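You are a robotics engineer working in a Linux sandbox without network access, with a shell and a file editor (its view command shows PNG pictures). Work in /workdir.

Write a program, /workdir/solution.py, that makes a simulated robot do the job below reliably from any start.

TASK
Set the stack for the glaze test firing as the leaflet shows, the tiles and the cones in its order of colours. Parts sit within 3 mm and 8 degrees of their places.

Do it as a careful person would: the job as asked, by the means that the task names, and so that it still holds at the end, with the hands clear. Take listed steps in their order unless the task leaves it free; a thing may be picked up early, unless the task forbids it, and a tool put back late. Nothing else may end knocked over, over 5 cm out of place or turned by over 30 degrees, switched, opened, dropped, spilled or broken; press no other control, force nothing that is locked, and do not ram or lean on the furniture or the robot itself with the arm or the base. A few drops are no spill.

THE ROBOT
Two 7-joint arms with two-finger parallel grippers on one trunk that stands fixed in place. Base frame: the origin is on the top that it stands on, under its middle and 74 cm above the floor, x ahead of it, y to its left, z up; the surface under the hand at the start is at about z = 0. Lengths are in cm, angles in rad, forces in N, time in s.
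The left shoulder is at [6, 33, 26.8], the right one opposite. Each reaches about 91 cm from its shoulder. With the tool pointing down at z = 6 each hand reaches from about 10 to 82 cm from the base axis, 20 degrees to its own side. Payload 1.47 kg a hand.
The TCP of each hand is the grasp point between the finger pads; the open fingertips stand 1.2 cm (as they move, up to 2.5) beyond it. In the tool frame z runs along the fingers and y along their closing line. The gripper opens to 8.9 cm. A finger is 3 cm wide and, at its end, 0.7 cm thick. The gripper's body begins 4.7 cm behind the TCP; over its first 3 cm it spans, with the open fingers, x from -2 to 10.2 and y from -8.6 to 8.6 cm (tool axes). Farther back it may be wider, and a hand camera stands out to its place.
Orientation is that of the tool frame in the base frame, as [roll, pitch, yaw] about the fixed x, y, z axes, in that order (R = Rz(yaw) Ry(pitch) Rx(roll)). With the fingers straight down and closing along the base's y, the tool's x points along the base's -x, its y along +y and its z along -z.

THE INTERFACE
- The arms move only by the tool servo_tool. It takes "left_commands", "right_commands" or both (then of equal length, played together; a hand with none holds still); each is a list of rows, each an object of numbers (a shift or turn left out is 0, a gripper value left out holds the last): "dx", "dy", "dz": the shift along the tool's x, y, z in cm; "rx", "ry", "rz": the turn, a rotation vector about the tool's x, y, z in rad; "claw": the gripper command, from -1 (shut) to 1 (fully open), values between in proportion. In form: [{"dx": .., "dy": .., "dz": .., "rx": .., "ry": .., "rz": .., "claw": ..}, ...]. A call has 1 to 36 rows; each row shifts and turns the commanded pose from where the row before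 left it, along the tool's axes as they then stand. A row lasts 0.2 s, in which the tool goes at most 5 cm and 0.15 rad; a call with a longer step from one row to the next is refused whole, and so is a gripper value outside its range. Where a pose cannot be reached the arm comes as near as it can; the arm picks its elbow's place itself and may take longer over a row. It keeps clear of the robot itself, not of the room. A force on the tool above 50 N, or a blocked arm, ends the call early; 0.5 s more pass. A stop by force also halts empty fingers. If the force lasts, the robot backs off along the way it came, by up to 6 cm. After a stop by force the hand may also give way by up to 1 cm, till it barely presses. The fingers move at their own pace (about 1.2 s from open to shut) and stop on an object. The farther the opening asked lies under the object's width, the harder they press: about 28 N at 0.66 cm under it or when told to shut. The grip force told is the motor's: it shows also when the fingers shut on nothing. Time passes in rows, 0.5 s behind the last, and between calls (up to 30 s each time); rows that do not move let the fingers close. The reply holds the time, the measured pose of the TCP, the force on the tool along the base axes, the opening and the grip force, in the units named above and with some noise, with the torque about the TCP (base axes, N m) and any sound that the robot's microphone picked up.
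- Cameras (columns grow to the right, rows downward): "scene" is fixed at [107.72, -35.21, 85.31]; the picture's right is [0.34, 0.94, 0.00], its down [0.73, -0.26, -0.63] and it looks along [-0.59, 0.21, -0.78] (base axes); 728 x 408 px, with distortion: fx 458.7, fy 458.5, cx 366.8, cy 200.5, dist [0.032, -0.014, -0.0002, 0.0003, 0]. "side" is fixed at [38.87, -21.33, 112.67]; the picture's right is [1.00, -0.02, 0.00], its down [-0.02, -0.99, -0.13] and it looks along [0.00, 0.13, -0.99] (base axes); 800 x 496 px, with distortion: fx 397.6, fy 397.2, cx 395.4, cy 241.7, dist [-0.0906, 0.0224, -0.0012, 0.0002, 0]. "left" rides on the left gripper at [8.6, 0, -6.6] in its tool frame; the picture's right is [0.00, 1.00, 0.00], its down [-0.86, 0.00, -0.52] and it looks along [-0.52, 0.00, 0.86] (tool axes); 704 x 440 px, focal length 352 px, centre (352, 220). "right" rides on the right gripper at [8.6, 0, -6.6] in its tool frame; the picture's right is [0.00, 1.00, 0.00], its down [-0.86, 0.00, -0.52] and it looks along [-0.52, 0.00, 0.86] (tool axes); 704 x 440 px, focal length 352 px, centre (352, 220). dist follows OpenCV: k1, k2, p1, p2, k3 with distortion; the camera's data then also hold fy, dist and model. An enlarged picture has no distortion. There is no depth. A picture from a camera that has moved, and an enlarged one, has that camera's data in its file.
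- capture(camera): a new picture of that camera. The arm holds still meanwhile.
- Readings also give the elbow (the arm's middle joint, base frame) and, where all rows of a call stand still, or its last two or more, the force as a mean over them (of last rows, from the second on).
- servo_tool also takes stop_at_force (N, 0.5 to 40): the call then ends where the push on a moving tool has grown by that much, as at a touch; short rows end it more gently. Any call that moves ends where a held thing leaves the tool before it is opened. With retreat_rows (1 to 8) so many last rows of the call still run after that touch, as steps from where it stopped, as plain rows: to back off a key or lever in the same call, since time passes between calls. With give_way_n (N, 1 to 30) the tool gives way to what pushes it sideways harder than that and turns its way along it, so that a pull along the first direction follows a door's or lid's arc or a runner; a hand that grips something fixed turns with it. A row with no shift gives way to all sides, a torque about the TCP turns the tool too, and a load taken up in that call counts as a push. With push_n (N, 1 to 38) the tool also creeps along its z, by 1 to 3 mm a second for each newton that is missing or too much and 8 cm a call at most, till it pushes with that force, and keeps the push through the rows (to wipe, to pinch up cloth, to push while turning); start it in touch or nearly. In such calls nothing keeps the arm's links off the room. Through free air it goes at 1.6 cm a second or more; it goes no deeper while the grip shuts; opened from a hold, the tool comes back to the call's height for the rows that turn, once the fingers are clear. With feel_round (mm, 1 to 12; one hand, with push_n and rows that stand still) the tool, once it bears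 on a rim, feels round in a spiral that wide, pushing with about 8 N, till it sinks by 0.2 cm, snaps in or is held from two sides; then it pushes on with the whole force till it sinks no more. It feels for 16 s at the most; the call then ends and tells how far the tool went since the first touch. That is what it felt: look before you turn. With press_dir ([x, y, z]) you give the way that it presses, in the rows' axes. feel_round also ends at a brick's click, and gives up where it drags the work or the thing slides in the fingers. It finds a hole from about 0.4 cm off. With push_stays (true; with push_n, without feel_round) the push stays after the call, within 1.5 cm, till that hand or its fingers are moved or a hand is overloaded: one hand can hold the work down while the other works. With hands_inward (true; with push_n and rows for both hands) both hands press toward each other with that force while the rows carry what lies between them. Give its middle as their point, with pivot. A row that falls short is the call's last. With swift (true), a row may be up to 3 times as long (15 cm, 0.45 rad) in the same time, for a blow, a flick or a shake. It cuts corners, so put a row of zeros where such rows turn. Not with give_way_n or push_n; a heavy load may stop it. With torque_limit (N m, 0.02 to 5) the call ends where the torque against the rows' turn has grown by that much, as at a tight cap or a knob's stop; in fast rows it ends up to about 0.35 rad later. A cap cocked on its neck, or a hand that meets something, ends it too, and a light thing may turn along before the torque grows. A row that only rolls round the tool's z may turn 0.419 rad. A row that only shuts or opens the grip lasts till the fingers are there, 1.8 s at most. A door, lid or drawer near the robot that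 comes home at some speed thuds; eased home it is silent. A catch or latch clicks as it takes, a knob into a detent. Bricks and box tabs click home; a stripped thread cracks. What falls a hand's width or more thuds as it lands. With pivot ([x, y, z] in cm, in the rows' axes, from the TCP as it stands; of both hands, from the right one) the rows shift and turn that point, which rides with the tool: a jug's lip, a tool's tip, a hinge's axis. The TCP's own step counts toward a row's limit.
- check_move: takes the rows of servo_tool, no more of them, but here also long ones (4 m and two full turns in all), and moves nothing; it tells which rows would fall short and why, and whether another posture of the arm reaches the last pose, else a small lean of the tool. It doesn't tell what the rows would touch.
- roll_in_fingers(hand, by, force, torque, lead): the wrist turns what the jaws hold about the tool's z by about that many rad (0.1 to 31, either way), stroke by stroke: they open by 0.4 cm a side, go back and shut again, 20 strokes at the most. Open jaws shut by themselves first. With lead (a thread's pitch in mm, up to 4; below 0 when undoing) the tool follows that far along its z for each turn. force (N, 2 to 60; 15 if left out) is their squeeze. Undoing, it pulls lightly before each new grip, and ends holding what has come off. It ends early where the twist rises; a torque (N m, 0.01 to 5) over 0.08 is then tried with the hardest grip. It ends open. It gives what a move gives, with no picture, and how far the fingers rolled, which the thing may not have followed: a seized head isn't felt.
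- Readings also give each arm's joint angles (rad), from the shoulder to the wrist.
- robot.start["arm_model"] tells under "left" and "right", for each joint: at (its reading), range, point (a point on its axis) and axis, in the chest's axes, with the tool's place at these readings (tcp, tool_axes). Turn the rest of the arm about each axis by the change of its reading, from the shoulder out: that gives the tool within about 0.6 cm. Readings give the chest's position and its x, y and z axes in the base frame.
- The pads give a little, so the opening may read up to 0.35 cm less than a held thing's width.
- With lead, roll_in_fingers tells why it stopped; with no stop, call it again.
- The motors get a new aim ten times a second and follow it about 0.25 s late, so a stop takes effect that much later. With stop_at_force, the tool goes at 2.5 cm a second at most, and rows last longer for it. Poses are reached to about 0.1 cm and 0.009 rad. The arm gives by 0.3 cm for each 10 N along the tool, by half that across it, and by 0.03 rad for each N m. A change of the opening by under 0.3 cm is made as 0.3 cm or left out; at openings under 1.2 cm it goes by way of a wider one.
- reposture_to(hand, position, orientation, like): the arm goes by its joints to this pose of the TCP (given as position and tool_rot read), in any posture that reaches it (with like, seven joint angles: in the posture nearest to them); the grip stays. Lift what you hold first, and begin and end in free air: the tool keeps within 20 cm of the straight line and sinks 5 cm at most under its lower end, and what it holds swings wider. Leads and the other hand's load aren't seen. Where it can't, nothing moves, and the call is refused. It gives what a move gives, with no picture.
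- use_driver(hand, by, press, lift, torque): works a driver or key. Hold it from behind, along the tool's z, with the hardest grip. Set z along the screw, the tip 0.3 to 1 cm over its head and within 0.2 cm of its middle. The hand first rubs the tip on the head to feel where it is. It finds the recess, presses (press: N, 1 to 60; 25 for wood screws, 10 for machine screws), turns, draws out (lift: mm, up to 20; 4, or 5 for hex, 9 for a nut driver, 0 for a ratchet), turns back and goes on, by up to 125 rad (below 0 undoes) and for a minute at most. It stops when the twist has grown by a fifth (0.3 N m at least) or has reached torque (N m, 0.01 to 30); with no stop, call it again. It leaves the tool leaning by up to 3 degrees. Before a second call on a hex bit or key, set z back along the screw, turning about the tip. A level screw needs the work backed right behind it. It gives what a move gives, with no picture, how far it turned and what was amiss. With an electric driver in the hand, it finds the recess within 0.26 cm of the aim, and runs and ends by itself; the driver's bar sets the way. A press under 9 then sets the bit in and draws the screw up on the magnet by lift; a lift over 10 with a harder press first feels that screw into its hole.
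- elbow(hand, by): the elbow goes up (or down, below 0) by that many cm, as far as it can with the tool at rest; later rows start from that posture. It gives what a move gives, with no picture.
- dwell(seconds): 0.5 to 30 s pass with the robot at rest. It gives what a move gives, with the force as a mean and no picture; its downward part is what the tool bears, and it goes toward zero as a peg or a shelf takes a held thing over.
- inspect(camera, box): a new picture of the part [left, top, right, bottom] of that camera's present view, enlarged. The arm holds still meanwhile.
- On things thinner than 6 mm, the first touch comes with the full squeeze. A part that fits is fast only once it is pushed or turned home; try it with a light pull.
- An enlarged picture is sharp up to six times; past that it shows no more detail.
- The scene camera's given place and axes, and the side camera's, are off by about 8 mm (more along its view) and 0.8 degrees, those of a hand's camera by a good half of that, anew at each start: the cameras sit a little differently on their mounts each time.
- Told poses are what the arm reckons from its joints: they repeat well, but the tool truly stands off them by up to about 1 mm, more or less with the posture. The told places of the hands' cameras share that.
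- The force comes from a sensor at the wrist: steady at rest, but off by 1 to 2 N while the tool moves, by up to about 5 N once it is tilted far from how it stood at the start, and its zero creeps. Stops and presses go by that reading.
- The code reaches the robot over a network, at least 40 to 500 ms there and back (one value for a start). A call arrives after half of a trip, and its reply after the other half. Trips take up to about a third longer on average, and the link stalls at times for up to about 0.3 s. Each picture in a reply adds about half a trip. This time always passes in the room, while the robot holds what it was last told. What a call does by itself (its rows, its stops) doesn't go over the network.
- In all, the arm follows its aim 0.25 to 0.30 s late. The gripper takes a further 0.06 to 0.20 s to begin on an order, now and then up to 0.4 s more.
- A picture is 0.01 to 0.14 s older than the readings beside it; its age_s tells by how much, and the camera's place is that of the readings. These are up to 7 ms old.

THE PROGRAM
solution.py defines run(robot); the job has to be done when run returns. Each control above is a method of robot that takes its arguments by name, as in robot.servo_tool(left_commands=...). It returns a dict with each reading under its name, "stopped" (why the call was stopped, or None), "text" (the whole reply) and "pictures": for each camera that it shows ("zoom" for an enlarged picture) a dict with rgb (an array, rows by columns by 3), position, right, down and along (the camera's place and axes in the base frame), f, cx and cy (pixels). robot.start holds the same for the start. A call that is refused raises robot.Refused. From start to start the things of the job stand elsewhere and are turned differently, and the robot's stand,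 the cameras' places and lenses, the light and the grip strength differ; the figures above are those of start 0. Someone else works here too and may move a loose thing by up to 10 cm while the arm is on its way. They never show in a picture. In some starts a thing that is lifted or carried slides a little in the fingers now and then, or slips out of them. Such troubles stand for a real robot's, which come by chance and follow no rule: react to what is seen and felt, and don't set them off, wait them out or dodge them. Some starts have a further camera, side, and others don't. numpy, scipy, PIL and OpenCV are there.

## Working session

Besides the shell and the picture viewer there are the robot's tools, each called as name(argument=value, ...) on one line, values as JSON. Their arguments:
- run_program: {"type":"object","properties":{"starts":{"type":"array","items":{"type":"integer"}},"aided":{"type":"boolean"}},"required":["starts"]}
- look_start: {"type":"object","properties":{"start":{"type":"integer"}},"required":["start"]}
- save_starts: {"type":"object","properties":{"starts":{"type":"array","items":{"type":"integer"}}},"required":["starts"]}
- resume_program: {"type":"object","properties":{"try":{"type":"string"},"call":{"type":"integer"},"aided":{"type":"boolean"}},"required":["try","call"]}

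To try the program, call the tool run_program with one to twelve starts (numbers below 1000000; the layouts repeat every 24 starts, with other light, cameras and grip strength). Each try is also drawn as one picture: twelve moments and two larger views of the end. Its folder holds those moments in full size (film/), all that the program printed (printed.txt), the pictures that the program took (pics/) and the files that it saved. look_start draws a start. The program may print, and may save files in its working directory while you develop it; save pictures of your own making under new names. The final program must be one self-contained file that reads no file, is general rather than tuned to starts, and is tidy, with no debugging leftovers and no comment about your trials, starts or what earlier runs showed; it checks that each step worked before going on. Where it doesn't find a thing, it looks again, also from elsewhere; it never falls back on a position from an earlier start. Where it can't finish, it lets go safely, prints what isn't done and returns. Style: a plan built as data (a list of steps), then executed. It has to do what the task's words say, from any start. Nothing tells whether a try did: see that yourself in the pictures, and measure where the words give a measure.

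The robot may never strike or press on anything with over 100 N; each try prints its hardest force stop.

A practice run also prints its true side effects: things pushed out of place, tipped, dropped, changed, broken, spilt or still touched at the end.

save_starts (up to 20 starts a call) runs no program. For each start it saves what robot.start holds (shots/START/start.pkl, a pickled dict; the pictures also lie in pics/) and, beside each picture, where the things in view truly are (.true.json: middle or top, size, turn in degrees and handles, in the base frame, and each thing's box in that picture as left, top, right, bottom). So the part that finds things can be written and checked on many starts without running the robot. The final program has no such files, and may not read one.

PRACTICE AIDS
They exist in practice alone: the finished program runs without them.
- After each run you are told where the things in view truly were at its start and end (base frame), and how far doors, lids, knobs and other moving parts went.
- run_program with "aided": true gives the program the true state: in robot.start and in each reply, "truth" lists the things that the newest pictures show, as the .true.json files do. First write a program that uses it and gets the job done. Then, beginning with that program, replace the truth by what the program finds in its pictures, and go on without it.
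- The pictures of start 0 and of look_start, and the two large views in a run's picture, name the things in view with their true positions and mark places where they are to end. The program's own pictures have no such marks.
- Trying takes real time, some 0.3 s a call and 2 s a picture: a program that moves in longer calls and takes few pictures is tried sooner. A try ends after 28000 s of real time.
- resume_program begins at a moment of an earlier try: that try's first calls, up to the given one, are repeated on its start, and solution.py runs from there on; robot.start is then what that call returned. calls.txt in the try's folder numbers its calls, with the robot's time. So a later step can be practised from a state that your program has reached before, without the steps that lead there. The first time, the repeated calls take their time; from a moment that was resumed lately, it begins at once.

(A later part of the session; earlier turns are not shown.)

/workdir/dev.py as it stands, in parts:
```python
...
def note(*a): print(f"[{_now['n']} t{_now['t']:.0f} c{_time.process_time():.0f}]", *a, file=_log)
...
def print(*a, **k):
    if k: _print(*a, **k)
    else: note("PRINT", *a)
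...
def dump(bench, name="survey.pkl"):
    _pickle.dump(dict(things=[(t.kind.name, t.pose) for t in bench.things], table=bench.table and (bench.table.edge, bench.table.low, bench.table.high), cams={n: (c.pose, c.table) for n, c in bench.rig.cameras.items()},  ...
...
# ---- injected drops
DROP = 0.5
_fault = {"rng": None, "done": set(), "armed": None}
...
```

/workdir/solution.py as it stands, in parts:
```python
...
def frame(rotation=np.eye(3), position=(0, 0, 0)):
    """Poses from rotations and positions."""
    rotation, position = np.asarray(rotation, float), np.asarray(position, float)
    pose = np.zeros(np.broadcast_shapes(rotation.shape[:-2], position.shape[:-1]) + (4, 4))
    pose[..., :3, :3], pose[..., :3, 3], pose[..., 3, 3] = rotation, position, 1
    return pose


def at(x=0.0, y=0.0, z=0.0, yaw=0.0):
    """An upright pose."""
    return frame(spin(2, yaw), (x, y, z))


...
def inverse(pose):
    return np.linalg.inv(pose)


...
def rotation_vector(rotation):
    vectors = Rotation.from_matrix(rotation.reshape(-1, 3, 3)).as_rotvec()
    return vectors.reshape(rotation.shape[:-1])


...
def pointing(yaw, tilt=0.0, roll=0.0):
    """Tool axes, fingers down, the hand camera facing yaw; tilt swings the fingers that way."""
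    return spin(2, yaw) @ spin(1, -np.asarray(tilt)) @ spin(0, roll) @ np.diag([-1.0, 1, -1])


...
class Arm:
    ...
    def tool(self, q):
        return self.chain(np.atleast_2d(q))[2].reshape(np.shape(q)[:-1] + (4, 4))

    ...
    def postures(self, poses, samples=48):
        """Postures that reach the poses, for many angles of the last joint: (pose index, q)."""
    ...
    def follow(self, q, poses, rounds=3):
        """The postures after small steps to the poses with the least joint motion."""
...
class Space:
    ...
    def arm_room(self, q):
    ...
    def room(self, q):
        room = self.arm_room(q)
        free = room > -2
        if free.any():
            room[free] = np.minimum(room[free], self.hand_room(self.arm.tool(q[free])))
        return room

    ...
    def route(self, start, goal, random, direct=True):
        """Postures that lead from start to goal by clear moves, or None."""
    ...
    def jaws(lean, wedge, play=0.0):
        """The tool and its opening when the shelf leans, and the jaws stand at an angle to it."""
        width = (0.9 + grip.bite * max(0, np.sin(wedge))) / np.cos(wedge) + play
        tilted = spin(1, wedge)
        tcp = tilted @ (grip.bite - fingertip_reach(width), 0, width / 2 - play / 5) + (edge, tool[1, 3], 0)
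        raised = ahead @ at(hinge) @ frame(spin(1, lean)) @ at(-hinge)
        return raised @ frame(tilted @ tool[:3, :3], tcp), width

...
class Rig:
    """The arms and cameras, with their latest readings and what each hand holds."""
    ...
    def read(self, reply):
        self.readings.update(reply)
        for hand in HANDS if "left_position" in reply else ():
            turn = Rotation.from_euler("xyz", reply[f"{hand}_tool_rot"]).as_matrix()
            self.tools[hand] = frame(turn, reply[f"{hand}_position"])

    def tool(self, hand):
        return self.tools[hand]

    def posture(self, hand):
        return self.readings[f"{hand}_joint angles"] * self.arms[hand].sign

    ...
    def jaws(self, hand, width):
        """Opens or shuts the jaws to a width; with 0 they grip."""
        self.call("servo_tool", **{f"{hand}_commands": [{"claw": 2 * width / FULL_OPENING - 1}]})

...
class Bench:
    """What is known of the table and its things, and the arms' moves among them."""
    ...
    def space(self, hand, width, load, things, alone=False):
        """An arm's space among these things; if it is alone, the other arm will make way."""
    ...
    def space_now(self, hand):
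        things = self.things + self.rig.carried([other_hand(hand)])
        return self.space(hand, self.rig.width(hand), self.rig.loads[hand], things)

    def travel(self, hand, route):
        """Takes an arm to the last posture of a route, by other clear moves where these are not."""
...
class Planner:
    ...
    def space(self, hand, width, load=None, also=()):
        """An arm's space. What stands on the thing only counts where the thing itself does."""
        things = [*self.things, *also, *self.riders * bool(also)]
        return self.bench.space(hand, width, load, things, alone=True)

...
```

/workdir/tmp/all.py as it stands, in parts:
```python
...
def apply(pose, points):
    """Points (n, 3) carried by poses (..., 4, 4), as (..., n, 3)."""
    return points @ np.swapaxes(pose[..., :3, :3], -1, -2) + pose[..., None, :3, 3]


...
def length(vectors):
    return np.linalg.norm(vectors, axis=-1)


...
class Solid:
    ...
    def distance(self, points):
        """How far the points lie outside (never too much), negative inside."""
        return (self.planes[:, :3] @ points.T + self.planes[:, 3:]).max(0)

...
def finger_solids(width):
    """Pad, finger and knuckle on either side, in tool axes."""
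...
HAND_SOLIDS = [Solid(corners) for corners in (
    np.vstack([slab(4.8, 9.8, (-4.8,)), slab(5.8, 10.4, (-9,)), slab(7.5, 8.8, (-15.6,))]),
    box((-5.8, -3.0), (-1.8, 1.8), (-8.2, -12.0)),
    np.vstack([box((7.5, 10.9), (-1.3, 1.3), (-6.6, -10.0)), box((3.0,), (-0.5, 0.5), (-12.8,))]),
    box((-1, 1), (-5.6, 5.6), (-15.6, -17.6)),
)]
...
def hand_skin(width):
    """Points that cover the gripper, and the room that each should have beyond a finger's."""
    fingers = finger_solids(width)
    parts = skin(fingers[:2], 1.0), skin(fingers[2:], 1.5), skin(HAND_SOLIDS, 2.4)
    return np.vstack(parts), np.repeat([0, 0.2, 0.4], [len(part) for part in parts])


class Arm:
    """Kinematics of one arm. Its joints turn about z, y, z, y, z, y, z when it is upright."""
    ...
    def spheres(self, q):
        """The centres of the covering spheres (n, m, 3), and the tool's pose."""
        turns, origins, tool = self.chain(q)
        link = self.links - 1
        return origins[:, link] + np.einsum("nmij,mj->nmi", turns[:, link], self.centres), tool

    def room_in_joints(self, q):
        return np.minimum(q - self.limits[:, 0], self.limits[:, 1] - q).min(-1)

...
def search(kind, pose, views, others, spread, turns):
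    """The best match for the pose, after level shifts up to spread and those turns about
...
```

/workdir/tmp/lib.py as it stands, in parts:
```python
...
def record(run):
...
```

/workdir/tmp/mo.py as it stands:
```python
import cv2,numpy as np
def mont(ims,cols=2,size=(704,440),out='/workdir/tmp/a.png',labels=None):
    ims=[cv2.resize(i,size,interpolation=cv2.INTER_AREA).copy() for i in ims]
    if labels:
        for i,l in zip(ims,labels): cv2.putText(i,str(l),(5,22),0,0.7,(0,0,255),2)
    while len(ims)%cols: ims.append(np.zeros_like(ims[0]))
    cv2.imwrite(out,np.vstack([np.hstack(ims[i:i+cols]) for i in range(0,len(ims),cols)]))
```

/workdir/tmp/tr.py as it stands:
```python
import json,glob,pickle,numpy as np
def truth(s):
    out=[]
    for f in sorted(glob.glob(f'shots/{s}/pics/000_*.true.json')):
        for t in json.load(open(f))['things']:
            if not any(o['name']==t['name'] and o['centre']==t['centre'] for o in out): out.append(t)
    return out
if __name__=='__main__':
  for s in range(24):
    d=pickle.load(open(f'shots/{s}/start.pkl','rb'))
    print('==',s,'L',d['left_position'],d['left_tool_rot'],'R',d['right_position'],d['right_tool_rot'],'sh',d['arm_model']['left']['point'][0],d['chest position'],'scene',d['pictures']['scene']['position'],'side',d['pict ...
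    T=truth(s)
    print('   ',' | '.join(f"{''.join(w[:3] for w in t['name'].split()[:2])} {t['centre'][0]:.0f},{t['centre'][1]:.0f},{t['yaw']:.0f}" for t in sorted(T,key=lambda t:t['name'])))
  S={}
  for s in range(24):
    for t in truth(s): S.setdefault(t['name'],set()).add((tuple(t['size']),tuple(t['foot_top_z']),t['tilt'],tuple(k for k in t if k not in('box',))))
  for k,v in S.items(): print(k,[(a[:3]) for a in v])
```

```bash
cd /workdir && grep -c "falls short" runs/*/log.txt | grep -v ":0"; cat > tmp/t53.py <<'EOF'
from lib import *
import re
def pairs(arm,q,width):
    c,T=arm.spheres(q[None]); c=c[0];T=T[0]; L,R=arm.links,arm.radii
    pts,extra=hand_skin(round(width,1)); P=apply(T,pts)
    out={}
    col=arm.column[0]
    for nm,m in (('fing',extra==0),('knuck',extra==.2),('body',extra==.4)): out[nm+'-col']=col.distance(P[m]).min()
    for l in (4,5,6): out[f'l{l}-col']=(col.distance(c[L==l])-R[L==l]).min()
    for a,b in ((4,2),(5,2),(6,2),(5,3),(6,3)):
        out[f'l{a}-l{b}']=(length(c[L==a][:,None]-c[L==b])-R[L==a][:,None]-R[L==b]).min()
    for b in (2,4): out[f'hand-l{b}']=(length(P[:,None]-c[L==b])-R[L==b]).min()
    return out
hdr=False
for f in sorted(glob.glob('/workdir/runs/*/log.txt')):
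    run=f.split('/')[-2]
    calls=[int(l[1:].split()[0]) for l in open(f) if 'falls short' in l]
    if not calls: continue
    R={n:(name,k,r) for n,name,k,r in record(run) if not isinstance(r,str)}; st=R[0][2]
    for n in calls:
        name,k,r=R[n]; h='left' if 'left_commands' in k else 'right'; a=Arm(st,h); q=np.array(r[h+'_joint angles'])*a.sign
        o=pairs(a,q,r[h+'_width'])
        if not hdr: print(list(o)); hdr=True
        print(run,n,h[0],np.array(list(o.values())).round(1),q.round(1),'lim',a.room_in_joints(q).round(2))
print(R[n][2]['text'][:600])
EOF
cd tmp && python t53.py
```

```text
runs/015_start0/log.txt:7
runs/015_start1/log.txt:8
runs/015_start2/log.txt:7
runs/015_start3/log.txt:7
runs/015_start4/log.txt:7
runs/015_start5/log.txt:4
runs/016_start1/log.txt:8
runs/016_start11/log.txt:8
runs/018_start21/log.txt:1
runs/019_start11/log.txt:2
runs/019_start12/log.txt:1
runs/019_start19/log.txt:1
runs/022_start25/log.txt:8
['fing-col', 'knuck-col', 'body-col', 'l4-col', 'l5-col', 'l6-col', 'l4-l2', 'l5-l2', 'l6-l2', 'l5-l3', 'l6-l3', 'hand-l2', 'hand-l4']
015_start0 55 r [31.5 29.6 26.5 17.3 27.  24.5 -0.2 15.  16.5 16.4 24.1 18.8  9.6] [-0.7  1.7  1.8  2.4 -1.6  1.8 -3.1] lim -0.01
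015_start0 61 r [31.5 29.6 26.3 18.1 26.6 24.3 -0.2 14.7 16.1 16.4 24.1 20.2 11.9] [-0.7  1.6  1.7  2.4 -1.5  1.6 -3.1] lim -0.01
015_start0 68 r [31.5 29.6 26.4 17.4 26.8 24.3 -0.2 15.  16.4 16.4 24.1 18.7  9.7] [-0.7  1.7  1.8  2.4 -1.5  1.8 -3.1] lim -0.01
015_start0 74 r [31.5 29.6 26.4 17.5 26.9 24.3 -0.2 15.  16.4 16.4 24.1 18.9 10.1] [-0.7  1.7  1.8  2.4 -1.5  1.8 -3.1] lim -0.01
015_start0 80 r [31.5 29.6 26.4 17.8 26.8 24.3 -0.2 14.8 16.3 16.4 24.1 19.5 10.9] [-0.7  1.6  1.7  2.4 -1.5  1.7 -3.1] lim -0.01
015_start0 86 r [31.6 29.6 26.4 16.7 26.9 24.4 -0.2 14.9 16.4 16.4 24.1 18.5  9. ] [-0.7  1.8  1.8  2.4 -1.6  1.9 -3.1] lim -0.01
015_start0 92 r [31.6 29.6 26.5 17.3 27.  24.5 -0.2 15.1 16.6 16.4 24.1 18.4  9.3] [-0.7  1.8  1.8  2.3 -1.5  1.9 -3.1] lim -0.01
015_start1 75 l [30.8 28.3 25.4 15.1 26.2 23.1 -0.2 20.6 23.6 16.4 24.1 22.   5.1] [-2.6 -2.   1.1  2.4  1.6  2.2  3.1] lim -0.01
015_start1 118 l [37.  35.8 30.7 12.9 21.5 29.9 -0.2 17.8 28.2 14.3 24.5 30.  14.4] [-2.3  1.1  1.7  2.2 -1.2  1.4 -3.1] lim -0.01
015_start1 124 l [37.1 35.9 30.7 12.9 21.6 29.9 -0.2 17.8 28.2 14.3 24.5 30.  14.3] [-2.3  1.1  1.7  2.2 -1.2  1.4 -3.1] lim 0.0
015_start1 130 l [37.  35.8 30.7 12.9 21.6 29.9 -0.2 17.8 28.2 14.3 24.5 30.  14.3] [-2.3  1.1  1.7  2.2 -1.2  1.4 -3.1] lim 0.0
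015_start1 136 l [37.1 35.9 30.7 12.9 21.6 29.9 -0.2 17.8 28.2 14.3 24.5 30.  14.3] [-2.3  1.1  1.7  2.2 -1.2  1.4 -3.1] lim -0.0
015_start1 142 l [37.1 35.8 30.6 12.9 21.5 29.8 -0.2 17.7 28.2 14.3 24.5 30.  14.4] [-2.3  1.1  1.7  2.2 -1.2  1.4 -3.1] lim 0.0
015_start1 148 l [37.  35.8 30.7 12.9 21.6 30.  -0.2 17.8 28.2 14.3 24.5 30.  14.4] [-2.3  1.1  1.7  2.2 -1.2  1.4 -3.1] lim -0.01
015_start1 154 l [37.  35.8 30.6 12.9 21.5 29.8 -0.2 17.7 28.2 14.2 24.5 30.  14.4] [-2.3  1.1  1.7  2.2 -1.2  1.4 -3.1] lim 0.0
015_start2 265 l [29.  25.1 13.4  2.6  1.5 -0.  -0.2  0.9  5.2 12.4 21.9 14.8 11.5] [-0.7  0.   0.1  3.2 -2.8  1.6 -1.5] lim 0.0
015_start2 275 l [29.1 25.1 13.4  2.7  1.7 -0.1 -0.2  0.6  4.8 12.5 21.9 14.5 11.4] [-0.7  0.1  0.   3.2 -2.9  1.6 -1.5] lim -0.0
015_start2 285 l [29.  25.  13.3  2.6  1.4 -0.1 -0.2  0.8  5.2 12.4 21.9 14.7 11.5] [-0.7  0.1  0.1  3.2 -2.8  1.6 -1.5] lim 0.0
015_start2 297 l [28.9 25.  13.2  2.5  1.4 -0.1 -0.2  0.1  4.7 12.3 21.9 14.  11.6] [-0.6  0.  -0.   3.2 -2.8  1.6 -1.5] lim -0.0
015_start2 308 l [29.1 25.1 13.4  2.8  1.6 -0.1 -0.2  0.3  4.7 12.4 21.9 14.2 11.4] [-0.6  0.1 -0.   3.2 -2.8  1.6 -1.5] lim 0.0
015_start2 318 l [29.  25.  13.3  2.6  1.5 -0.1 -0.2  0.2  4.7 12.4 21.9 14.1 11.5] [-0.6  0.1 -0.   3.2 -2.8  1.6 -1.5] lim -0.0
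015_start2 329 l [29.  25.1 13.3  2.7  1.6 -0.1 -0.2  0.1  4.5 12.4 21.9 14.  11.4] [-0.6  0.1 -0.1  3.2 -2.8  1.6 -1.5] lim -0.0
015_start3 127 l [28.4 28.3 19.1  8.8 11.9 17.7 -0.2 13.  18.8 15.5 24.  19.3 17.8] [ 1.9  0.2 -3.   2.6 -0.   0.7 -3.1] lim -0.02
015_start3 134 l [28.6 28.4 19.3  9.1 12.1 18.  -0.2 13.1 19.  15.5 24.  19.6 17.8] [ 1.9  0.2 -3.   2.6 -0.   0.7 -3.1] lim -0.01
015_start3 141 l [28.4 28.2 19.1  8.9 11.9 17.7 -0.2 12.9 18.8 15.5 24.  19.3 17.8] [ 1.9  0.2 -3.   2.6 -0.   0.7 -3.1] lim -0.01
015_start3 148 l [28.4 28.3 19.2  8.9 11.9 17.8 -0.2 13.  18.8 15.5 24.  19.4 17.8] [ 1.9  0.2 -3.   2.6 -0.   0.7 -3.1] lim -0.02
015_start3 155 l [28.3 28.2 19.1  8.8 11.9 17.7 -0.2 12.9 18.7 15.5 24.  19.3 17.8] [ 1.9  0.2 -3.   2.6 -0.   0.7 -3.1] lim -0.01
015_start3 162 l [28.4 28.2 19.1  8.8 11.9 17.7 -0.2 13.  18.8 15.5 24.  19.4 17.8] [ 1.9  0.2 -3.   2.6 -0.   0.7 -3.1] lim -0.01
015_start3 169 l [28.4 28.3 19.1  8.9 12.  17.8 -0.2 13.1 18.9 15.5 24.  19.5 17.8] [ 1.9  0.2 -3.   2.6 -0.   0.7 -3.1] lim -0.01
015_start4 168 l [37.8 36.2 32.5 18.  32.  29.5 -0.2 20.3 22.2 16.4 24.1 21.1  7. ] [-0.   1.8 -2.   2.1  1.6  2.1  3.1] lim -0.01
015_start4 173 l [37.7 36.2 32.5 18.1 32.1 29.6 -0.2 20.3 22.2 16.4 24.1 21.1  7.1] [-0.   1.8 -2.   2.1  1.5  2.   3.1] lim -0.01
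015_start4 178 l [37.8 36.2 32.5 17.5 32.2 29.6 -0.2 20.5 22.4 16.4 24.1 21.   6.3] [-0.1  1.8 -2.   2.1  1.6  2.1  3.1] lim -0.0
015_start4 183 l [37.7 36.2 32.5 17.6 32.1 29.6 -0.2 20.4 22.3 16.4 24.1 21.   6.5] [-0.   1.8 -2.   2.1  1.6  2.1  3.1] lim -0.01
015_start4 188 l [37.7 36.1 32.4 18.1 31.9 29.4 -0.2 20.2 22.1 16.4 24.1 21.   7.1] [-0.   1.8 -2.   2.1  1.6  2.   3.1] lim -0.0
015_start4 193 l [37.8 36.3 32.5 17.9 32.  29.5 -0.2 20.3 22.2 16.4 24.1 21.1  6.9] [-0.   1.8 -2.   2.1  1.6  2.1  3.1] lim -0.0
015_start4 198 l [37.8 36.2 32.5 17.6 32.1 29.5 -0.2 20.4 22.3 16.4 24.1 21.   6.5] [-0.1  1.8 -2.   2.1  1.6  2.1  3.1] lim -0.01
015_start5 131 l [35.3 31.1 29.7 19.  25.9 25.2 -0.2 20.6 24.  16.3 24.1 29.   8. ] [-3.1 -1.3  1.6  2.4  1.9  2.2 -2.5] lim -0.01
015_start5 267 r [34.6 38.1 41.1 17.2 43.5 48.5 -0.2 23.7 30.1 15.5 20.6 20.1  3.5] [ 0.6  1.6  1.   0.4  0.   2.6 -0.6] lim 0.42
015_start5 282 r [33.7 31.2 21.3 11.3 11.2 12.7 -0.2 11.5 19.  14.  23.8 19.5  0.1] [ 3.1 -1.8 -2.1  2.7  2.6  2.6 -3.1] lim -0.01
015_start5 305 r [34.5 32.  22.1 11.9 11.9 13.4 -0.2 11.9 19.3 14.2 23.9 20.1  0.3] [ 3.1 -1.8 -2.1  2.7  2.7  2.6 -3.1] lim -0.01
016_start1 208 l [ 1.9  4.6  1.6  8.4 13.  11.8 -0.2 12.4 15.9 15.5 22.9  9.5 13.8] [ 0.1 -0.7  1.4  2.8  0.5  1.4  2.6] lim 0.33
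016_start1 215 l [ 2.1  4.7  1.7  8.4 13.  11.9 -0.2 12.5 15.9 15.5 22.9  9.5 13.8] [ 0.1 -0.7  1.4  2.8  0.5  1.4  2.6] lim 0.33
016_start1 222 l [ 2.   4.6  1.7  8.4 13.  11.8 -0.2 12.4 15.9 15.5 22.9  9.5 13.8] [ 0.1 -0.7  1.4  2.8  0.5  1.4  2.6] lim 0.33
016_start1 229 l [ 2.1  4.7  1.7  8.4 13.  11.9 -0.2 12.5 15.9 15.5 22.9  9.5 13.8] [ 0.1 -0.7  1.4  2.8  0.5  1.4  2.6] lim 0.33
016_start1 236 l [ 2.   4.7  1.7  8.4 13.  11.9 -0.2 12.5 15.9 15.5 22.9  9.6 13.8] [ 0.1 -0.7  1.4  2.8  0.5  1.4  2.6] lim 0.33
016_start1 243 l [ 2.1  4.7  1.7  8.4 13.  11.9 -0.2 12.5 15.9 15.5 22.9  9.6 13.9] [ 0.1 -0.7  1.4  2.8  0.5  1.4  2.6] lim 0.33
016_start1 250 l [ 2.1  4.7  1.7  8.4 13.  11.9 -0.2 12.5 15.9 15.5 22.9  9.6 13.9] [ 0.1 -0.7  1.4  2.8  0.5  1.4  2.6] lim 0.33
016_start1 257 l [ 2.   4.6  1.7  8.3 12.9 11.8 -0.2 12.5 15.9 15.5 22.9  9.5 13.8] [ 0.1 -0.7  1.4  2.8  0.5  1.4  2.6] lim 0.33
016_start11 183 l [ 2.7  5.3  2.8 12.9 16.6 12.8 -0.2 14.5 17.3 16.2 23.2 10.7 11.7] [-0.7 -1.1  1.5  2.7  0.8  1.7  2.4] lim 0.41
016_start11 190 l [ 2.7  5.3  2.8 12.9 16.6 12.8 -0.2 14.5 17.3 16.2 23.2 10.8 11.7] [-0.7 -1.1  1.5  2.7  0.8  1.7  2.4] lim 0.42
016_start11 197 l [ 2.7  5.3  2.8 12.9 16.5 12.8 -0.2 14.5 17.3 16.2 23.2 10.7 11.7] [-0.7 -1.1  1.5  2.7  0.8  1.7  2.4] lim 0.41
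016_start11 204 l [ 2.7  5.3  2.8 12.9 16.6 12.8 -0.2 14.5 17.3 16.2 23.2 10.7 11.7] [-0.7 -1.1  1.5  2.7  0.8  1.7  2.4] lim 0.42
016_start11 211 l [ 2.7  5.3  2.8 12.9 16.6 12.8 -0.2 14.5 17.3 16.2 23.2 10.8 11.7] [-0.7 -1.1  1.5  2.7  0.8  1.7  2.4] lim 0.41
016_start11 218 l [ 2.6  5.2  2.7 12.9 16.5 12.7 -0.2 14.5 17.2 16.2 23.1 10.7 11.7] [-0.7 -1.1  1.5  2.7  0.8  1.7  2.4] lim 0.41
016_start11 225 l [ 2.7  5.3  2.8 12.9 16.5 12.8 -0.2 14.5 17.3 16.2 23.2 10.7 11.7] [-0.7 -1.1  1.5  2.7  0.8  1.7  2.4] lim 0.41
016_start11 232 l [ 2.7  5.3  2.8 12.9 16.6 12.8 -0.2 14.5 17.3 16.2 23.2 10.8 11.7] [-0.7 -1.1  1.5  2.7  0.8  1.7  2.4] lim 0.42
018_start21 44 r [ 4.5  1.6  3.3  7.2  9.   5.4 -0.2  9.2 12.  14.9 21.9  9.7 13.3] [ 1.9 -1.2 -1.6  3.  -0.7  1.3 -1.8] lim 0.12
019_start11 205 l [ 2.7  6.   6.2 17.5 21.1 15.2 -0.2 17.7 20.7 16.3 24.  12.8 10.4] [-1.2 -1.1  1.8  2.6  0.7  1.9  2.4] lim 0.61
019_start11 212 l [ 2.   5.3  5.3 15.8 18.6 14.6 -0.2 15.8 19.5 16.1 23.7 13.6 12.9] [-0.5 -0.9  1.8  2.6  0.5  1.5  2.4] lim 0.53
019_start12 353 r [ 2.   4.7  6.4 10.2  8.6 11.6 -0.2  1.9  6.6 13.6 23.5  4.8 12. ] [-2.4 -1.   1.5  2.8  0.7  1.7 -0.7] lim 0.38
019_start19 234 r [51.3 48.6 48.6 16.  37.5 42.  -0.2 24.7 31.  16.3 24.1 38.  13.6] [ 0.4  0.9  1.1  1.6 -0.8  1.2  1.4] lim 1.18
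022_start25 237 l [ 5.   2.8  3.7 11.1  8.8  7.1 -0.2  9.4 10.5 13.4 16.4 13.2 11.7] [-1.9 -0.8  1.5  2.8 -2.5 -0.8  1.4] lim 0.38
022_start25 246 l [ 5.   2.9  3.7 11.1  8.8  7.1 -0.2  9.4 10.6 13.4 16.4 13.2 11.7] [-1.9 -0.8  1.5  2.8 -2.5 -0.8  1.4] lim 0.38
022_start25 466 l [ 2.1  5.4  5.3 14.4 18.2 14.6 -0.2 16.1 19.7 16.1 23.8 13.3 12.7] [-0.6 -0.7  1.8  2.6  0.5  1.6  2.6] lim 0.46
022_start25 473 l [ 1.2  4.4  4.4 13.  17.3 13.7 -0.2 14.9 18.8 16.  23.6 12.6 13.6] [-0.2 -0.7  1.9  2.7  0.4  1.5  2.6] lim 0.47
022_start25 480 l [ 2.   4.6  6.4 11.5  8.8 11.8 -0.2  9.  17.4 13.5 23.4 14.7 11.7] [-0.5  1.1  1.7  2.8 -0.7  1.7  0.8] lim 0.37
022_start25 487 l [ 2.1  5.4  5.3 14.4 18.2 14.6 -0.2 16.1 19.6 16.1 23.7 13.2 12.7] [-0.6 -0.7  1.8  2.6  0.5  1.6  2.6] lim 0.46
022_start25 498 l [ 1.   4.2  4.3 13.1 17.4 13.6 -0.2 14.9 18.8 16.  23.6 12.8 13.7] [-0.3 -0.7  1.9  2.7  0.4  1.4  2.6] lim 0.48
022_start25 505 l [ 2.   4.6  6.4 11.5  8.9 11.8 -0.2  9.1 17.4 13.5 23.4 14.7 11.7] [-0.5  1.1  1.7  2.8 -0.7  1.7  0.8] lim 0.37
t: 1054.4
left_position: [8.58, 42.56, 7.4]
left_tool_rot: [-3.138, 0.787, 1.311]
left_contact_force: [0.6, 1.1, 0.4]
left_wrist_torque: [-0.09, 0.01, -0.08]
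left_width: 4.35
left_finger_force: 0.1
left_joint angles: [0.536, 1.112, -1.651, 2.786, 0.728, 1.693, -0.822]
left_elbow: [31.09, 24.22, 40.2]
left hand out of reach, approached as far as the arm can: row 1 (row 1: the arm would meet the robot's body; short by 1.3 cm and 0.0 rad)
right_position: [14.09, -4.72, 56.22]
right_tool_rot: [3.142, 0.502, -0.637]
right_contact_force: [1.2, 0.8, -0.5]
right_wrist_torque: [-0.07, 0.17, 0.16]
right
```

```bash
cd /workdir && cat tmp/probe.py; cat build.py; cat src/00_head.py src/10_geometry.py
```

```text
# usage: python tmp/probe.py RUN CALL body.py  -> solution.py that restores the bench and runs body(robot, b)
import sys,glob,pickle,base64
sys.path.insert(0,'/workdir/tmp')
import lib
run,call,body=sys.argv[1:4]
rec=lib.record(run); st={k:v for k,v in rec[0][3].items() if k not in('pictures','truth')}
for n,name,k,r in rec[1:]:
    if not isinstance(r,str) and n<=int(call): st.update({a:b for a,b in r.items() if a not in('pictures','truth')})
S=pickle.load(open(f'/workdir/runs/{run}/survey.pkl','rb'))
src=''.join(open(f).read() for f in sorted(glob.glob('/workdir/src/*.py')))
src+=f'''
import pickle,base64
ST,SV=pickle.loads(base64.b64decode({base64.b64encode(pickle.dumps((st,S)))!r}))
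KINDS={{k.name:k for k in [BOTTOM_SHELF,LEAFLET,RACK,CONE_STAND,SHELF_REST,*LOOSE_KINDS]}}
def run(robot):
    robot.start={{**ST,**robot.start}}
    rig=Rig(robot); b=Bench.__new__(Bench); b.rig=rig; b.random=np.random.default_rng(1); b.floor=0.; b.views=[]
    b.things=[Thing(KINDS[n],p) for n,p in SV['things']]; b.table=Table(*SV['table'])
    for n,(p,t) in SV['cams'].items(): rig.cameras[n].pose=p; rig.cameras[n].table=t
    b.first_views={{h:rig.view(h) for h in HANDS}}
    body(robot,rig,b)
'''+open(body).read()+open('/workdir/dev.py').read()
open('/workdir/solution.py','w').write(src); compile(src,'s','exec')
import glob,sys
s=''.join(open(f).read() for f in sorted(glob.glob('/workdir/src/*.py')))
if 'final' in sys.argv: s=''.join(l for l in s.splitlines(True) if not l.rstrip().endswith('#D'))
else: s+=open('/workdir/dev.py').read()
open('/workdir/solution.py','w').write(s); compile(s,'solution.py','exec'); print(len(s.splitlines()),'lines')
"""Sets the stack for the glaze test firing, as the leaflet shows it.

The hand cameras survey the table and are calibrated on the marked shelf. Each part is
then found again from close by, gripped, measured in the fingers, set down under a force
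guard and checked in a last picture. Lengths are in cm, angles in rad; a pose is a 4 x 4
matrix in the base frame.
"""
import copy
import functools
import itertools
from collections import namedtuple

import cv2
import numpy as np
from scipy.ndimage import gaussian_filter1d
from scipy.spatial import ConvexHull, cKDTree
from scipy.spatial.transform import Rotation

HANDS = ("left", "right")


def other_hand(hand):
    return HANDS[hand == "left"]


class Trouble(Exception):
    """A step did not go as planned."""


class Stuck(Exception):
    """A step has failed in spite of all retries."""


# ---------------------------------------------------------------------------- geometry

def spin(axis, angle):
    """Rotation matrices about the x (0), y (1) or z (2) axis, for an array of angles."""
    angle = np.asarray(angle, float)
    i, j = (axis + 1) % 3, (axis + 2) % 3
    matrix = np.zeros(angle.shape + (3, 3))
    matrix[..., axis, axis] = 1
    matrix[..., i, i] = matrix[..., j, j] = np.cos(angle)
    matrix[..., j, i] = np.sin(angle)
    matrix[..., i, j] = -matrix[..., j, i]
    return matrix


def frame(rotation=np.eye(3), position=(0, 0, 0)):
    """Poses from rotations and positions."""
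    rotation, position = np.asarray(rotation, float), np.asarray(position, float)
    pose = np.zeros(np.broadcast_shapes(rotation.shape[:-2], position.shape[:-1]) + (4, 4))
    pose[..., :3, :3], pose[..., :3, 3], pose[..., 3, 3] = rotation, position, 1
    return pose


def at(x=0.0, y=0.0, z=0.0, yaw=0.0):
    """An upright pose."""
    return frame(spin(2, yaw), (x, y, z))


def twist(six):
    """The pose for a shift and a rotation vector."""
    return frame(cv2.Rodrigues(np.array(six[3:], float))[0], six[:3])


def inverse(pose):
    return np.linalg.inv(pose)


def apply(pose, points):
    """Points (n, 3) carried by poses (..., 4, 4), as (..., n, 3)."""
    return points @ np.swapaxes(pose[..., :3, :3], -1, -2) + pose[..., None, :3, 3]


def rotation_vector(rotation):
    vectors = Rotation.from_matrix(rotation.reshape(-1, 3, 3)).as_rotvec()
    return vectors.reshape(rotation.shape[:-1])


def yaw_of(pose):
    return np.arctan2(pose[1, 0], pose[0, 0])


def wrap(angle, period=2 * np.pi):
    return (angle + period / 2) % period - period / 2


def length(vectors):
    return np.linalg.norm(vectors, axis=-1)


def gap(a, b):
    """The distance and the angle between poses."""
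    trace = np.sum(a[..., :3, :3] * b[..., :3, :3], axis=(-1, -2))
    return length(a[..., :3, 3] - b[..., :3, 3]), np.arccos(np.clip((trace - 1) / 2, -1, 1))


def between(a, b, share):
    """The pose that share of the way from a to b."""
    turn = rotation_vector(np.swapaxes(a[..., :3, :3], -1, -2) @ b[..., :3, :3])
    part = Rotation.from_rotvec(turn.reshape(-1, 3) * share).as_matrix()
    return frame(a[..., :3, :3] @ part.reshape(turn.shape + (3,)),
                 a[..., :3, 3] + share * (b[..., :3, 3] - a[..., :3, 3]))


def pointing(yaw, tilt=0.0, roll=0.0):
    """Tool axes, fingers down, the hand camera facing yaw; tilt swings the fingers that way."""
    return spin(2, yaw) @ spin(1, -np.asarray(tilt)) @ spin(0, roll) @ np.diag([-1.0, 1, -1])


def ring(radius, z, x=0.0, y=0.0, corners=32, start=0.0):
    angles = start + np.arange(corners) * 2 * np.pi / corners
    return np.c_[x + radius * np.cos(angles), y + radius * np.sin(angles), np.full(corners, z)]


def cylinder(radius, bottom, top, **shape):
    return np.vstack([ring(radius, bottom, **shape), ring(radius, top, **shape)])


def box(xs, ys, zs):
    return np.array(list(itertools.product(xs, ys, zs)), float)


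def slab(size_x, size_y, zs, x=0.0):
    return box((x - size_x / 2, x + size_x / 2), (-size_y / 2, size_y / 2), zs)


class Solid:
    """A convex solid, kept as its corners and the planes of its faces."""

    def __init__(self, corners, planes=None):
        if planes is None:
            planes = np.unique(ConvexHull(corners).equations.round(5), axis=0)
        self.corners, self.planes = corners, planes
        self.low, self.high = corners.min(0), corners.max(0)

    def moved(self, pose):
        return Solid(apply(pose, self.corners), self.planes @ inverse(pose))

    def distance(self, points):
        """How far the points lie outside (never too much), negative inside."""
        return (self.planes[:, :3] @ points.T + self.planes[:, 3:]).max(0)

    def hides(self, eye, points, grown=0.0):
        """Whether the line from the eye to each point passes through the solid."""
        near = (self.planes[:, :3] @ eye + self.planes[:, 3] - grown)[:, None]
        slope = self.planes[:, :3] @ (points - eye).T
        slope[np.abs(slope) < 1e-9] = 1e-9
        cross = -near / slope
        return np.where(slope < 0, cross, 0).max(0) < np.where(slope > 0, cross, 1).min(0).clip(max=1)
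```

```bash
cd /workdir
cat > tmp/p_col.py <<'EOF'
import pickle
def run(robot):
    rig=Rig(robot); b=Bench(rig); b.floor=14.; rnd=np.random.default_rng(1); out=[]
    hand='left'; arm=rig.arms[hand]; S=arm.shoulder*(1,1,0)
    def row(a,c):
        s=inverse(a)@c; return dict(zip(("dx","dy","dz","rx","ry","rz"),map(float,(*s[:3,3],*rotation_vector(s[:3,:3])))))
    for az in np.radians((0,30,55,75,90,120,-35,-70)):
      for flip in (0,1):
        u=np.array([np.cos(az),np.sin(az),0])
        def axes(tilt,dy): return pointing(az+dy+np.pi*flip,tilt if flip else -tilt)
        T=frame(axes(0.7,0),S+u*19+(0,0,20)); sp=b.space_now(hand)
        q=arm.postures(T[None],64)[1]; q=q[(arm.room_in_joints(q)>.3)&(np.abs(q[:,1])<1.2)&(np.abs(q[:,5])>.4)]
        if not len(q): continue
        e=arm.follow(arm.follow(q,np.tile(at(*-u[:2]*4,-8)@T,(len(q),1,1))),np.tile(at(*-u[:2]*9,-15)@T,(len(q),1,1)))
        m=np.minimum(np.minimum(sp.room(q),3)/10+.1,np.minimum(arm.room_in_joints(e),b.space(hand,4,None,[]).arm_room(e)/10+1.2))
        ok=False
        for n in np.argsort(-m)[:5]:
            r=sp.route(rig.posture(hand),q[n],rnd) if sp.room(q[n][None])[0]>1 else None
            if r:
                try: b.travel(hand,r); ok=True; break
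                except Trouble as t: note(t)
        note(np.degrees(az),flip,ok)
        if not ok: continue
        for w in (4.4,2.2,6.8):
            rig.jaws(hand,w)
            for k in range(8 if w==4.4 else 3):
                tilt=rnd.uniform(0.35,1.3); dy=rnd.uniform(-.5,.5); z=rnd.uniform(3,8)
                P=[frame(axes(tilt,dy),S+u*r+(0,0,z)) for r in 15.5-0.25*np.arange(36)]
                rows=[row(a,c) for a,c in zip([rig.tool(hand)]+P,P)]
                r=robot.check_move(left_commands=rows)
                out.append(dict(az=az,flip=flip,w=w,tilt=tilt,dy=dy,z=z,P=np.array(P),S=S,text=r['text'],keys={k:v for k,v in r.items() if k not in('text','pictures','truth')}))
                pickle.dump(out,open('col.pkl','wb'))
EOF
python - <<'EOF'
import glob
s=''.join(open(f).read() for f in sorted(glob.glob('/workdir/src/*.py')))+open('/workdir/tmp/p_col.py').read()+open('/workdir/dev.py').read()
open('/workdir/solution.py','w').write(s); compile(s,'s','exec')
EOF
sed -i 's/^DROP = 0.5/DROP = 0.0/' dev.py; grep -n "^DROP" dev.py
```

```text
50:DROP = 0.0
```

run_program(starts=[25], aided=true)

```text
start 25: the program ran to its end; ended at 266 s after 309 calls; force stops 0; side effects: none; picture: runs/023_start25/film.png
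truly, at the start (base frame, cm): marked bottom shelf middle [33.0, 1.2, 0.8], turned -97.0 degrees; spigot prop middle [15.3, 20.2, 3.0], turned -176.0 degrees; spigot prop middle [54.9, 33.6, 3.0], turned -92.0 degrees; prop extension middle [18.8, 3.7, 1.4], turned 166.0 degrees; spigot prop middle [29.1, 17.9, 3.0], turned 103.0 degrees; prop extension middle [22.7, 19.4, 1.4], turned 139.0 degrees; slotted tile setter middle [35.6, 41.4, 1.0], turned 18.0 degrees; blue trial tile middle [44.4, 24.2, 3.6], turned -88.0 degrees; green trial tile middle [44.6, 18.4, 3.6], turned -88.0 degrees; red trial tile middle [44.2, 30.0, 3.6], turned -88.0 degrees; thin top shelf middle [39.2, -28.0, 3.3], turned -91.0 degrees; cone plaque middle [14.2, -17.1, 0.8], turned -138.0 degrees; yellow witness cone middle [37.6, -45.2, 3.0], turned 66.0 degrees; pink witness cone middle [22.6, -23.7, 3.0], turned -78.0 degrees; grey witness cone middle [17.3, -34.5, 3.0], turned 94.0 degrees; trial cup middle [25.2, 27.3, 2.7], turned 119.0 degrees
truly, at the end (base frame, cm): marked bottom shelf middle [33.0, 1.2, 0.8], turned -97.0 degrees; spigot prop middle [15.3, 20.2, 3.0], turned -176.0 degrees; spigot prop middle [54.9, 33.6, 3.0], turned -92.0 degrees; prop extension middle [18.8, 3.7, 1.4], turned 166.0 degrees; spigot prop middle [29.1, 17.9, 3.0], turned 103.0 degrees; prop extension middle [22.7, 19.4, 1.4], turned 139.0 degrees; slotted tile setter middle [35.6, 41.4, 1.0], turned 18.0 degrees; blue trial tile middle [44.4, 24.2, 3.6], turned -88.0 degrees; green trial tile middle [44.6, 18.4, 3.6], turned -88.0 degrees; red trial tile middle [44.2, 30.0, 3.6], turned -88.0 degrees; thin top shelf middle [39.2, -28.0, 3.3], turned -91.0 degrees; cone plaque middle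 [14.2, -17.1, 0.8], turned -138.0 degrees; yellow witness cone middle [37.6, -45.2, 3.0], turned 66.0 degrees; pink witness cone middle [22.6, -23.7, 3.0], turned -78.0 degrees; grey witness cone middle [17.3, -34.5, 3.0], turned 94.0 degrees; trial cup middle [25.2, 27.3, 2.7], turned 119.0 degrees
sim 265 real 676 cpu 10 calls 309
```

```bash
cd /workdir/tmp && cat > t54.py <<'EOF'
from lib import *
import re,collections
D=pickle.load(open('/workdir/runs/023_start25/col.pkl','rb')); print(len(D)); print(D[0]['text'][:900]); print(D[0]['keys'].keys())
print(collections.Counter(re.sub(r'[\d.]+','N',d['text'])[:150] for d in D).most_common(8))
EOF
python t54.py
```

```text
224
left hand would fall short: row 18, 19, 20, 21, 22, 23, 24, 25, 26, 27, 28, 29, 30, 31, 32, 33, 34, 35, 36 (row 18: the arm would meet the robot's body; short by 0.4 cm and 0.0 rad; no clear posture reaches the last pose from here)
dict_keys(['stopped', 'left hand would fall short'])
[("left hand would fall short: row N, N, N, N, N, N, N, N, N, N, N, N, N, N (row N: the arm would meet the robot's body; short by N cm and N rad; no clea", 34), ("left hand would fall short: row N, N, N, N, N, N, N, N, N, N, N, N, N (row N: the arm would meet the robot's body; short by N cm and N rad; no clear p", 25), ("left hand would fall short: row N, N, N, N, N, N, N, N, N, N, N, N, N, N, N, N, N (row N: the arm would meet the robot's body; short by N cm and N rad", 23), ("left hand would fall short: row N, N, N, N, N, N, N, N, N, N, N, N (row N: the arm would meet the robot's body; short by N cm and N rad; no clear post", 21), ("left hand would fall short: row N, N, N, N, N, N, N, N, N, N, N, N, N, N, N, N, N, N (row N: the arm would meet the robot's body; short by N cm and N ", 20), ("left hand would fall short: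 row N, N, N, N, N, N, N, N, N, N, N, N, N, N, N (row N: the arm would meet the robot's body; short by N cm and N rad; no c", 17), ("left hand would fall short: row N, N, N, N, N, N, N, N, N, N, N, N, N, N, N, N (row N: the arm would meet the robot's body; short by N cm and N rad; n", 15), ("left hand would fall short: row N, N, N, N, N, N, N, N, N, N, N (row N: the arm would meet the robot's body; short by N cm and N rad; no clear posture", 15)]
```

```bash
cd /workdir/tmp && cat > t54.py <<'EOF'
from lib import *
import re,collections
D=pickle.load(open('/workdir/runs/023_start25/col.pkl','rb'))
X=[]
for d in D:
    m=re.search(r'\(row (\d+): ([^;]*); short by ([\d.]+)',d['text'])
    if not m or 'body' not in m[2] or int(m[1])<3: continue
    n=int(m[1])-1; T=d['P'][n].copy(); T[:3,3]-=d['S']; u=np.array([np.cos(d['az']),np.sin(d['az']),0]); T[:3,3]+=u*.125
    pts,extra=hand_skin(d['w']); P=apply(T,pts)
    X.append((np.degrees(d['az']),d['flip'],d['w'],d['tilt'],d['dy'],d['z'],np.hypot(*T[:2,3]),*[np.hypot(P[extra==e,0],P[extra==e,1]).min() for e in (0,.2,.4)],float(m[3])))
    d['T']=T
X=np.array(X); print(len(X)); pickle.dump([d for d in D if 'T' in d],open('col2.pkl','wb'))
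for az in np.unique(X[:,0]):
    s=X[(X[:,0]==az)&(X[:,2]==4.4)]; s=s[np.argsort(s[:,3])]
    print(az); print(s[::2,[1,3,4,5,6,7,8,9]].round(1))
EOF
python t54.py
```

```text
222
-70.0
[[ 0.   0.5 -0.2  3.9 11.6  8.9 10.7  4.8]
 [ 1.   0.6 -0.2  3.9  8.9  6.1  8.3  8.8]
 [ 1.   0.8 -0.4  7.7  9.9  6.5  9.1 10.9]
 [ 1.   0.9  0.   7.9  9.9  7.4 10.4 12.2]
 [ 0.   1.1  0.4  3.9 10.9  7.2 10.5 11.7]
 [ 0.   1.2 -0.2  7.8  9.4  6.5 10.  10.9]
 [ 1.   1.2  0.1  6.3 10.1  7.3 10.9 13.8]
 [ 1.   1.3  0.1  5.2  9.9  7.3 11.  13.8]]
-35.0
[[ 1.   0.4 -0.2  5.2 10.1  7.4  9.   8. ]
 [ 1.   0.6 -0.   6.  10.4  8.  10.3 10.7]
 [ 1.   0.7 -0.3  3.6 10.1  7.   9.4 10.7]
 [ 0.   0.8 -0.1  4.  10.1  7.4 10.3  7.7]
 [ 1.   0.9 -0.1  3.3  9.9  7.  10.  11.9]
 [ 0.   0.9 -0.4  5.3 11.1  7.5 10.4  9.7]
 [ 0.   1.1 -0.1  5.4 10.4  7.5 10.9 10.6]
 [ 0.   1.1 -0.   3.6 10.4  7.8 11.3 11.8]]
0.0
[[ 1.   0.4  0.3  7.6 10.6  7.9  9.2  7.7]
 [ 0.   0.4  0.1  6.8 13.1 10.6 12.2  5.8]
 [ 1.   0.5 -0.2  3.2 10.1  7.4  9.   8.2]
 [ 0.   0.5  0.1  7.1 12.1  9.6 11.4  5.5]
 [ 0.   0.9  0.1  5.9 10.9  8.  10.9  8.8]
 [ 1.   0.9  0.1  5.3 10.9  8.1 11.2 13.2]
 [ 0.   1.   0.4  4.4 11.6  8.1 11.2 11.2]
 [ 1.   1.2 -0.2  5.7 11.1  8.2 11.8 14.7]]
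29.999999999999996
[[ 0.   0.4  0.2  3.1 13.6 10.9 12.5  6.5]
 [ 1.   0.5  0.2  3.9 10.1  7.5  9.3  8.7]
 [ 1.   0.7  0.2  4.2 10.4  7.5  9.9 10.9]
 [ 0.   0.8 -0.1  4.2 10.9  8.  10.7  7.7]
 [ 0.   0.8 -0.2  4.7 11.1  8.  10.7  8.1]
 [ 0.   1.   0.3  7.  10.6  7.5 10.7 10.6]
 [ 1.   1.2  0.   6.2 10.6  8.1 11.6 14.1]
 [ 1.   1.2  0.5  5.6 11.4  7.7 10.9 13.6]]
55.0
[[ 1.   0.4  0.3  3.1  9.4  6.7  8.2  7. ]
 [ 1.   0.4  0.   6.6  9.6  7.4  9.1  7.8]
 [ 1.   0.6 -0.4  5.7 10.6  7.3  9.4  9.8]
 [ 0.   0.7 -0.4  5.6 10.9  7.4  9.5  6.2]
 [ 0.   0.9  0.4  3.2  9.9  6.4  9.3  7.8]
 [ 1.   1.  -0.4  7.6 11.1  7.6 10.6 13. ]
 [ 0.   1.1  0.5  7.5 10.6  7.  10.2 11.3]
 [ 0.   1.2  0.3  4.9 10.1  6.8 10.4 11.9]]
75.0
[[ 0.   0.4  0.4  3.2 13.6 10.5 11.6  6.1]
 [ 0.   0.4  0.2  4.2 12.9 10.1 11.7  5.6]
 [ 0.   0.5  0.3  6.8 11.1  8.   9.9  4.8]
 [ 1.   0.8  0.2  6.8  9.1  6.2  8.9 10.6]
 [ 1.   1.1  0.4  7.7  9.9  6.3  9.5 12.1]
 [ 0.   1.1 -0.1  5.1 10.1  7.3 10.7 10.8]
 [ 0.   1.2  0.1  7.1  9.1  6.4 10.  11.7]
 [ 0.   1.3 -0.4  3.  10.4  6.9 10.4 12.9]]
90.0
[[ 1.   0.5  0.   5.9  8.6  6.5  8.2  7.2]
 [ 0.   0.6 -0.4  3.9 10.4  7.   8.9  4.8]
 [ 1.   0.6 -0.3  6.3  9.6  6.6  8.8  9.4]
 [ 0.   0.8 -0.3  4.4  9.9  6.7  9.4  6.7]
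 [ 0.   1.  -0.4  3.7 10.1  6.5  9.4  8.8]
 [ 0.   1.  -0.1  7.1  9.6  6.8 10.1  9.7]
 [ 1.   1.1 -0.   3.4  9.4  6.8 10.2 12.5]
 [ 0.   1.2 -0.1  5.4  9.4  6.8 10.4 12.1]]
119.99999999999999
[[ 1.   0.4 -0.1  4.3 10.4  8.1  9.5  7.8]
 [ 0.   0.6  0.2  7.  10.6  7.9 10.   5.2]
 [ 0.   0.7 -0.1  4.9  9.9  7.2  9.7  5.8]
 [ 1.   0.7  0.1  4.  10.4  7.6 10.2 11.5]
 [ 1.   0.9 -0.1  4.8 10.1  7.4 10.5 12.6]
 [ 0.   1.  -0.3  7.3  9.9  6.5  9.8  9.7]
 [ 1.   1.1  0.3  3.9 10.9  7.7 11.2 13.9]
 [ 0.   1.2  0.1  7.4 10.6  7.8 11.4 12.5]]
```

```bash
cd /workdir/tmp && cat > t55.py <<'EOF'
from lib import *
D=pickle.load(open('col2.pkl','rb'))
im=np.full((640,1280,3),255,np.uint8); k=22
for d in D:
    for j,(sol,col) in enumerate([(s,(200,0,0)) for s in finger_solids(d['w'])[:2]]+[(s,(0,0,220)) for s in HAND_SOLIDS[:3]]):
        P=apply(d['T'],sol.corners); h=cv2.convexHull((np.c_[320+k*P[:,0]+640*(j>1),320-k*P[:,1]]).astype(np.int32))
        cv2.polylines(im,[h],True,col,1)
for o in (0,640):
    for r in (5,6,7,8): cv2.circle(im,(320+o,320),r*k,(0,160,0),1)
cv2.imwrite('a.png',im)
EOF
python t55.py
```

```text
(no output)
```

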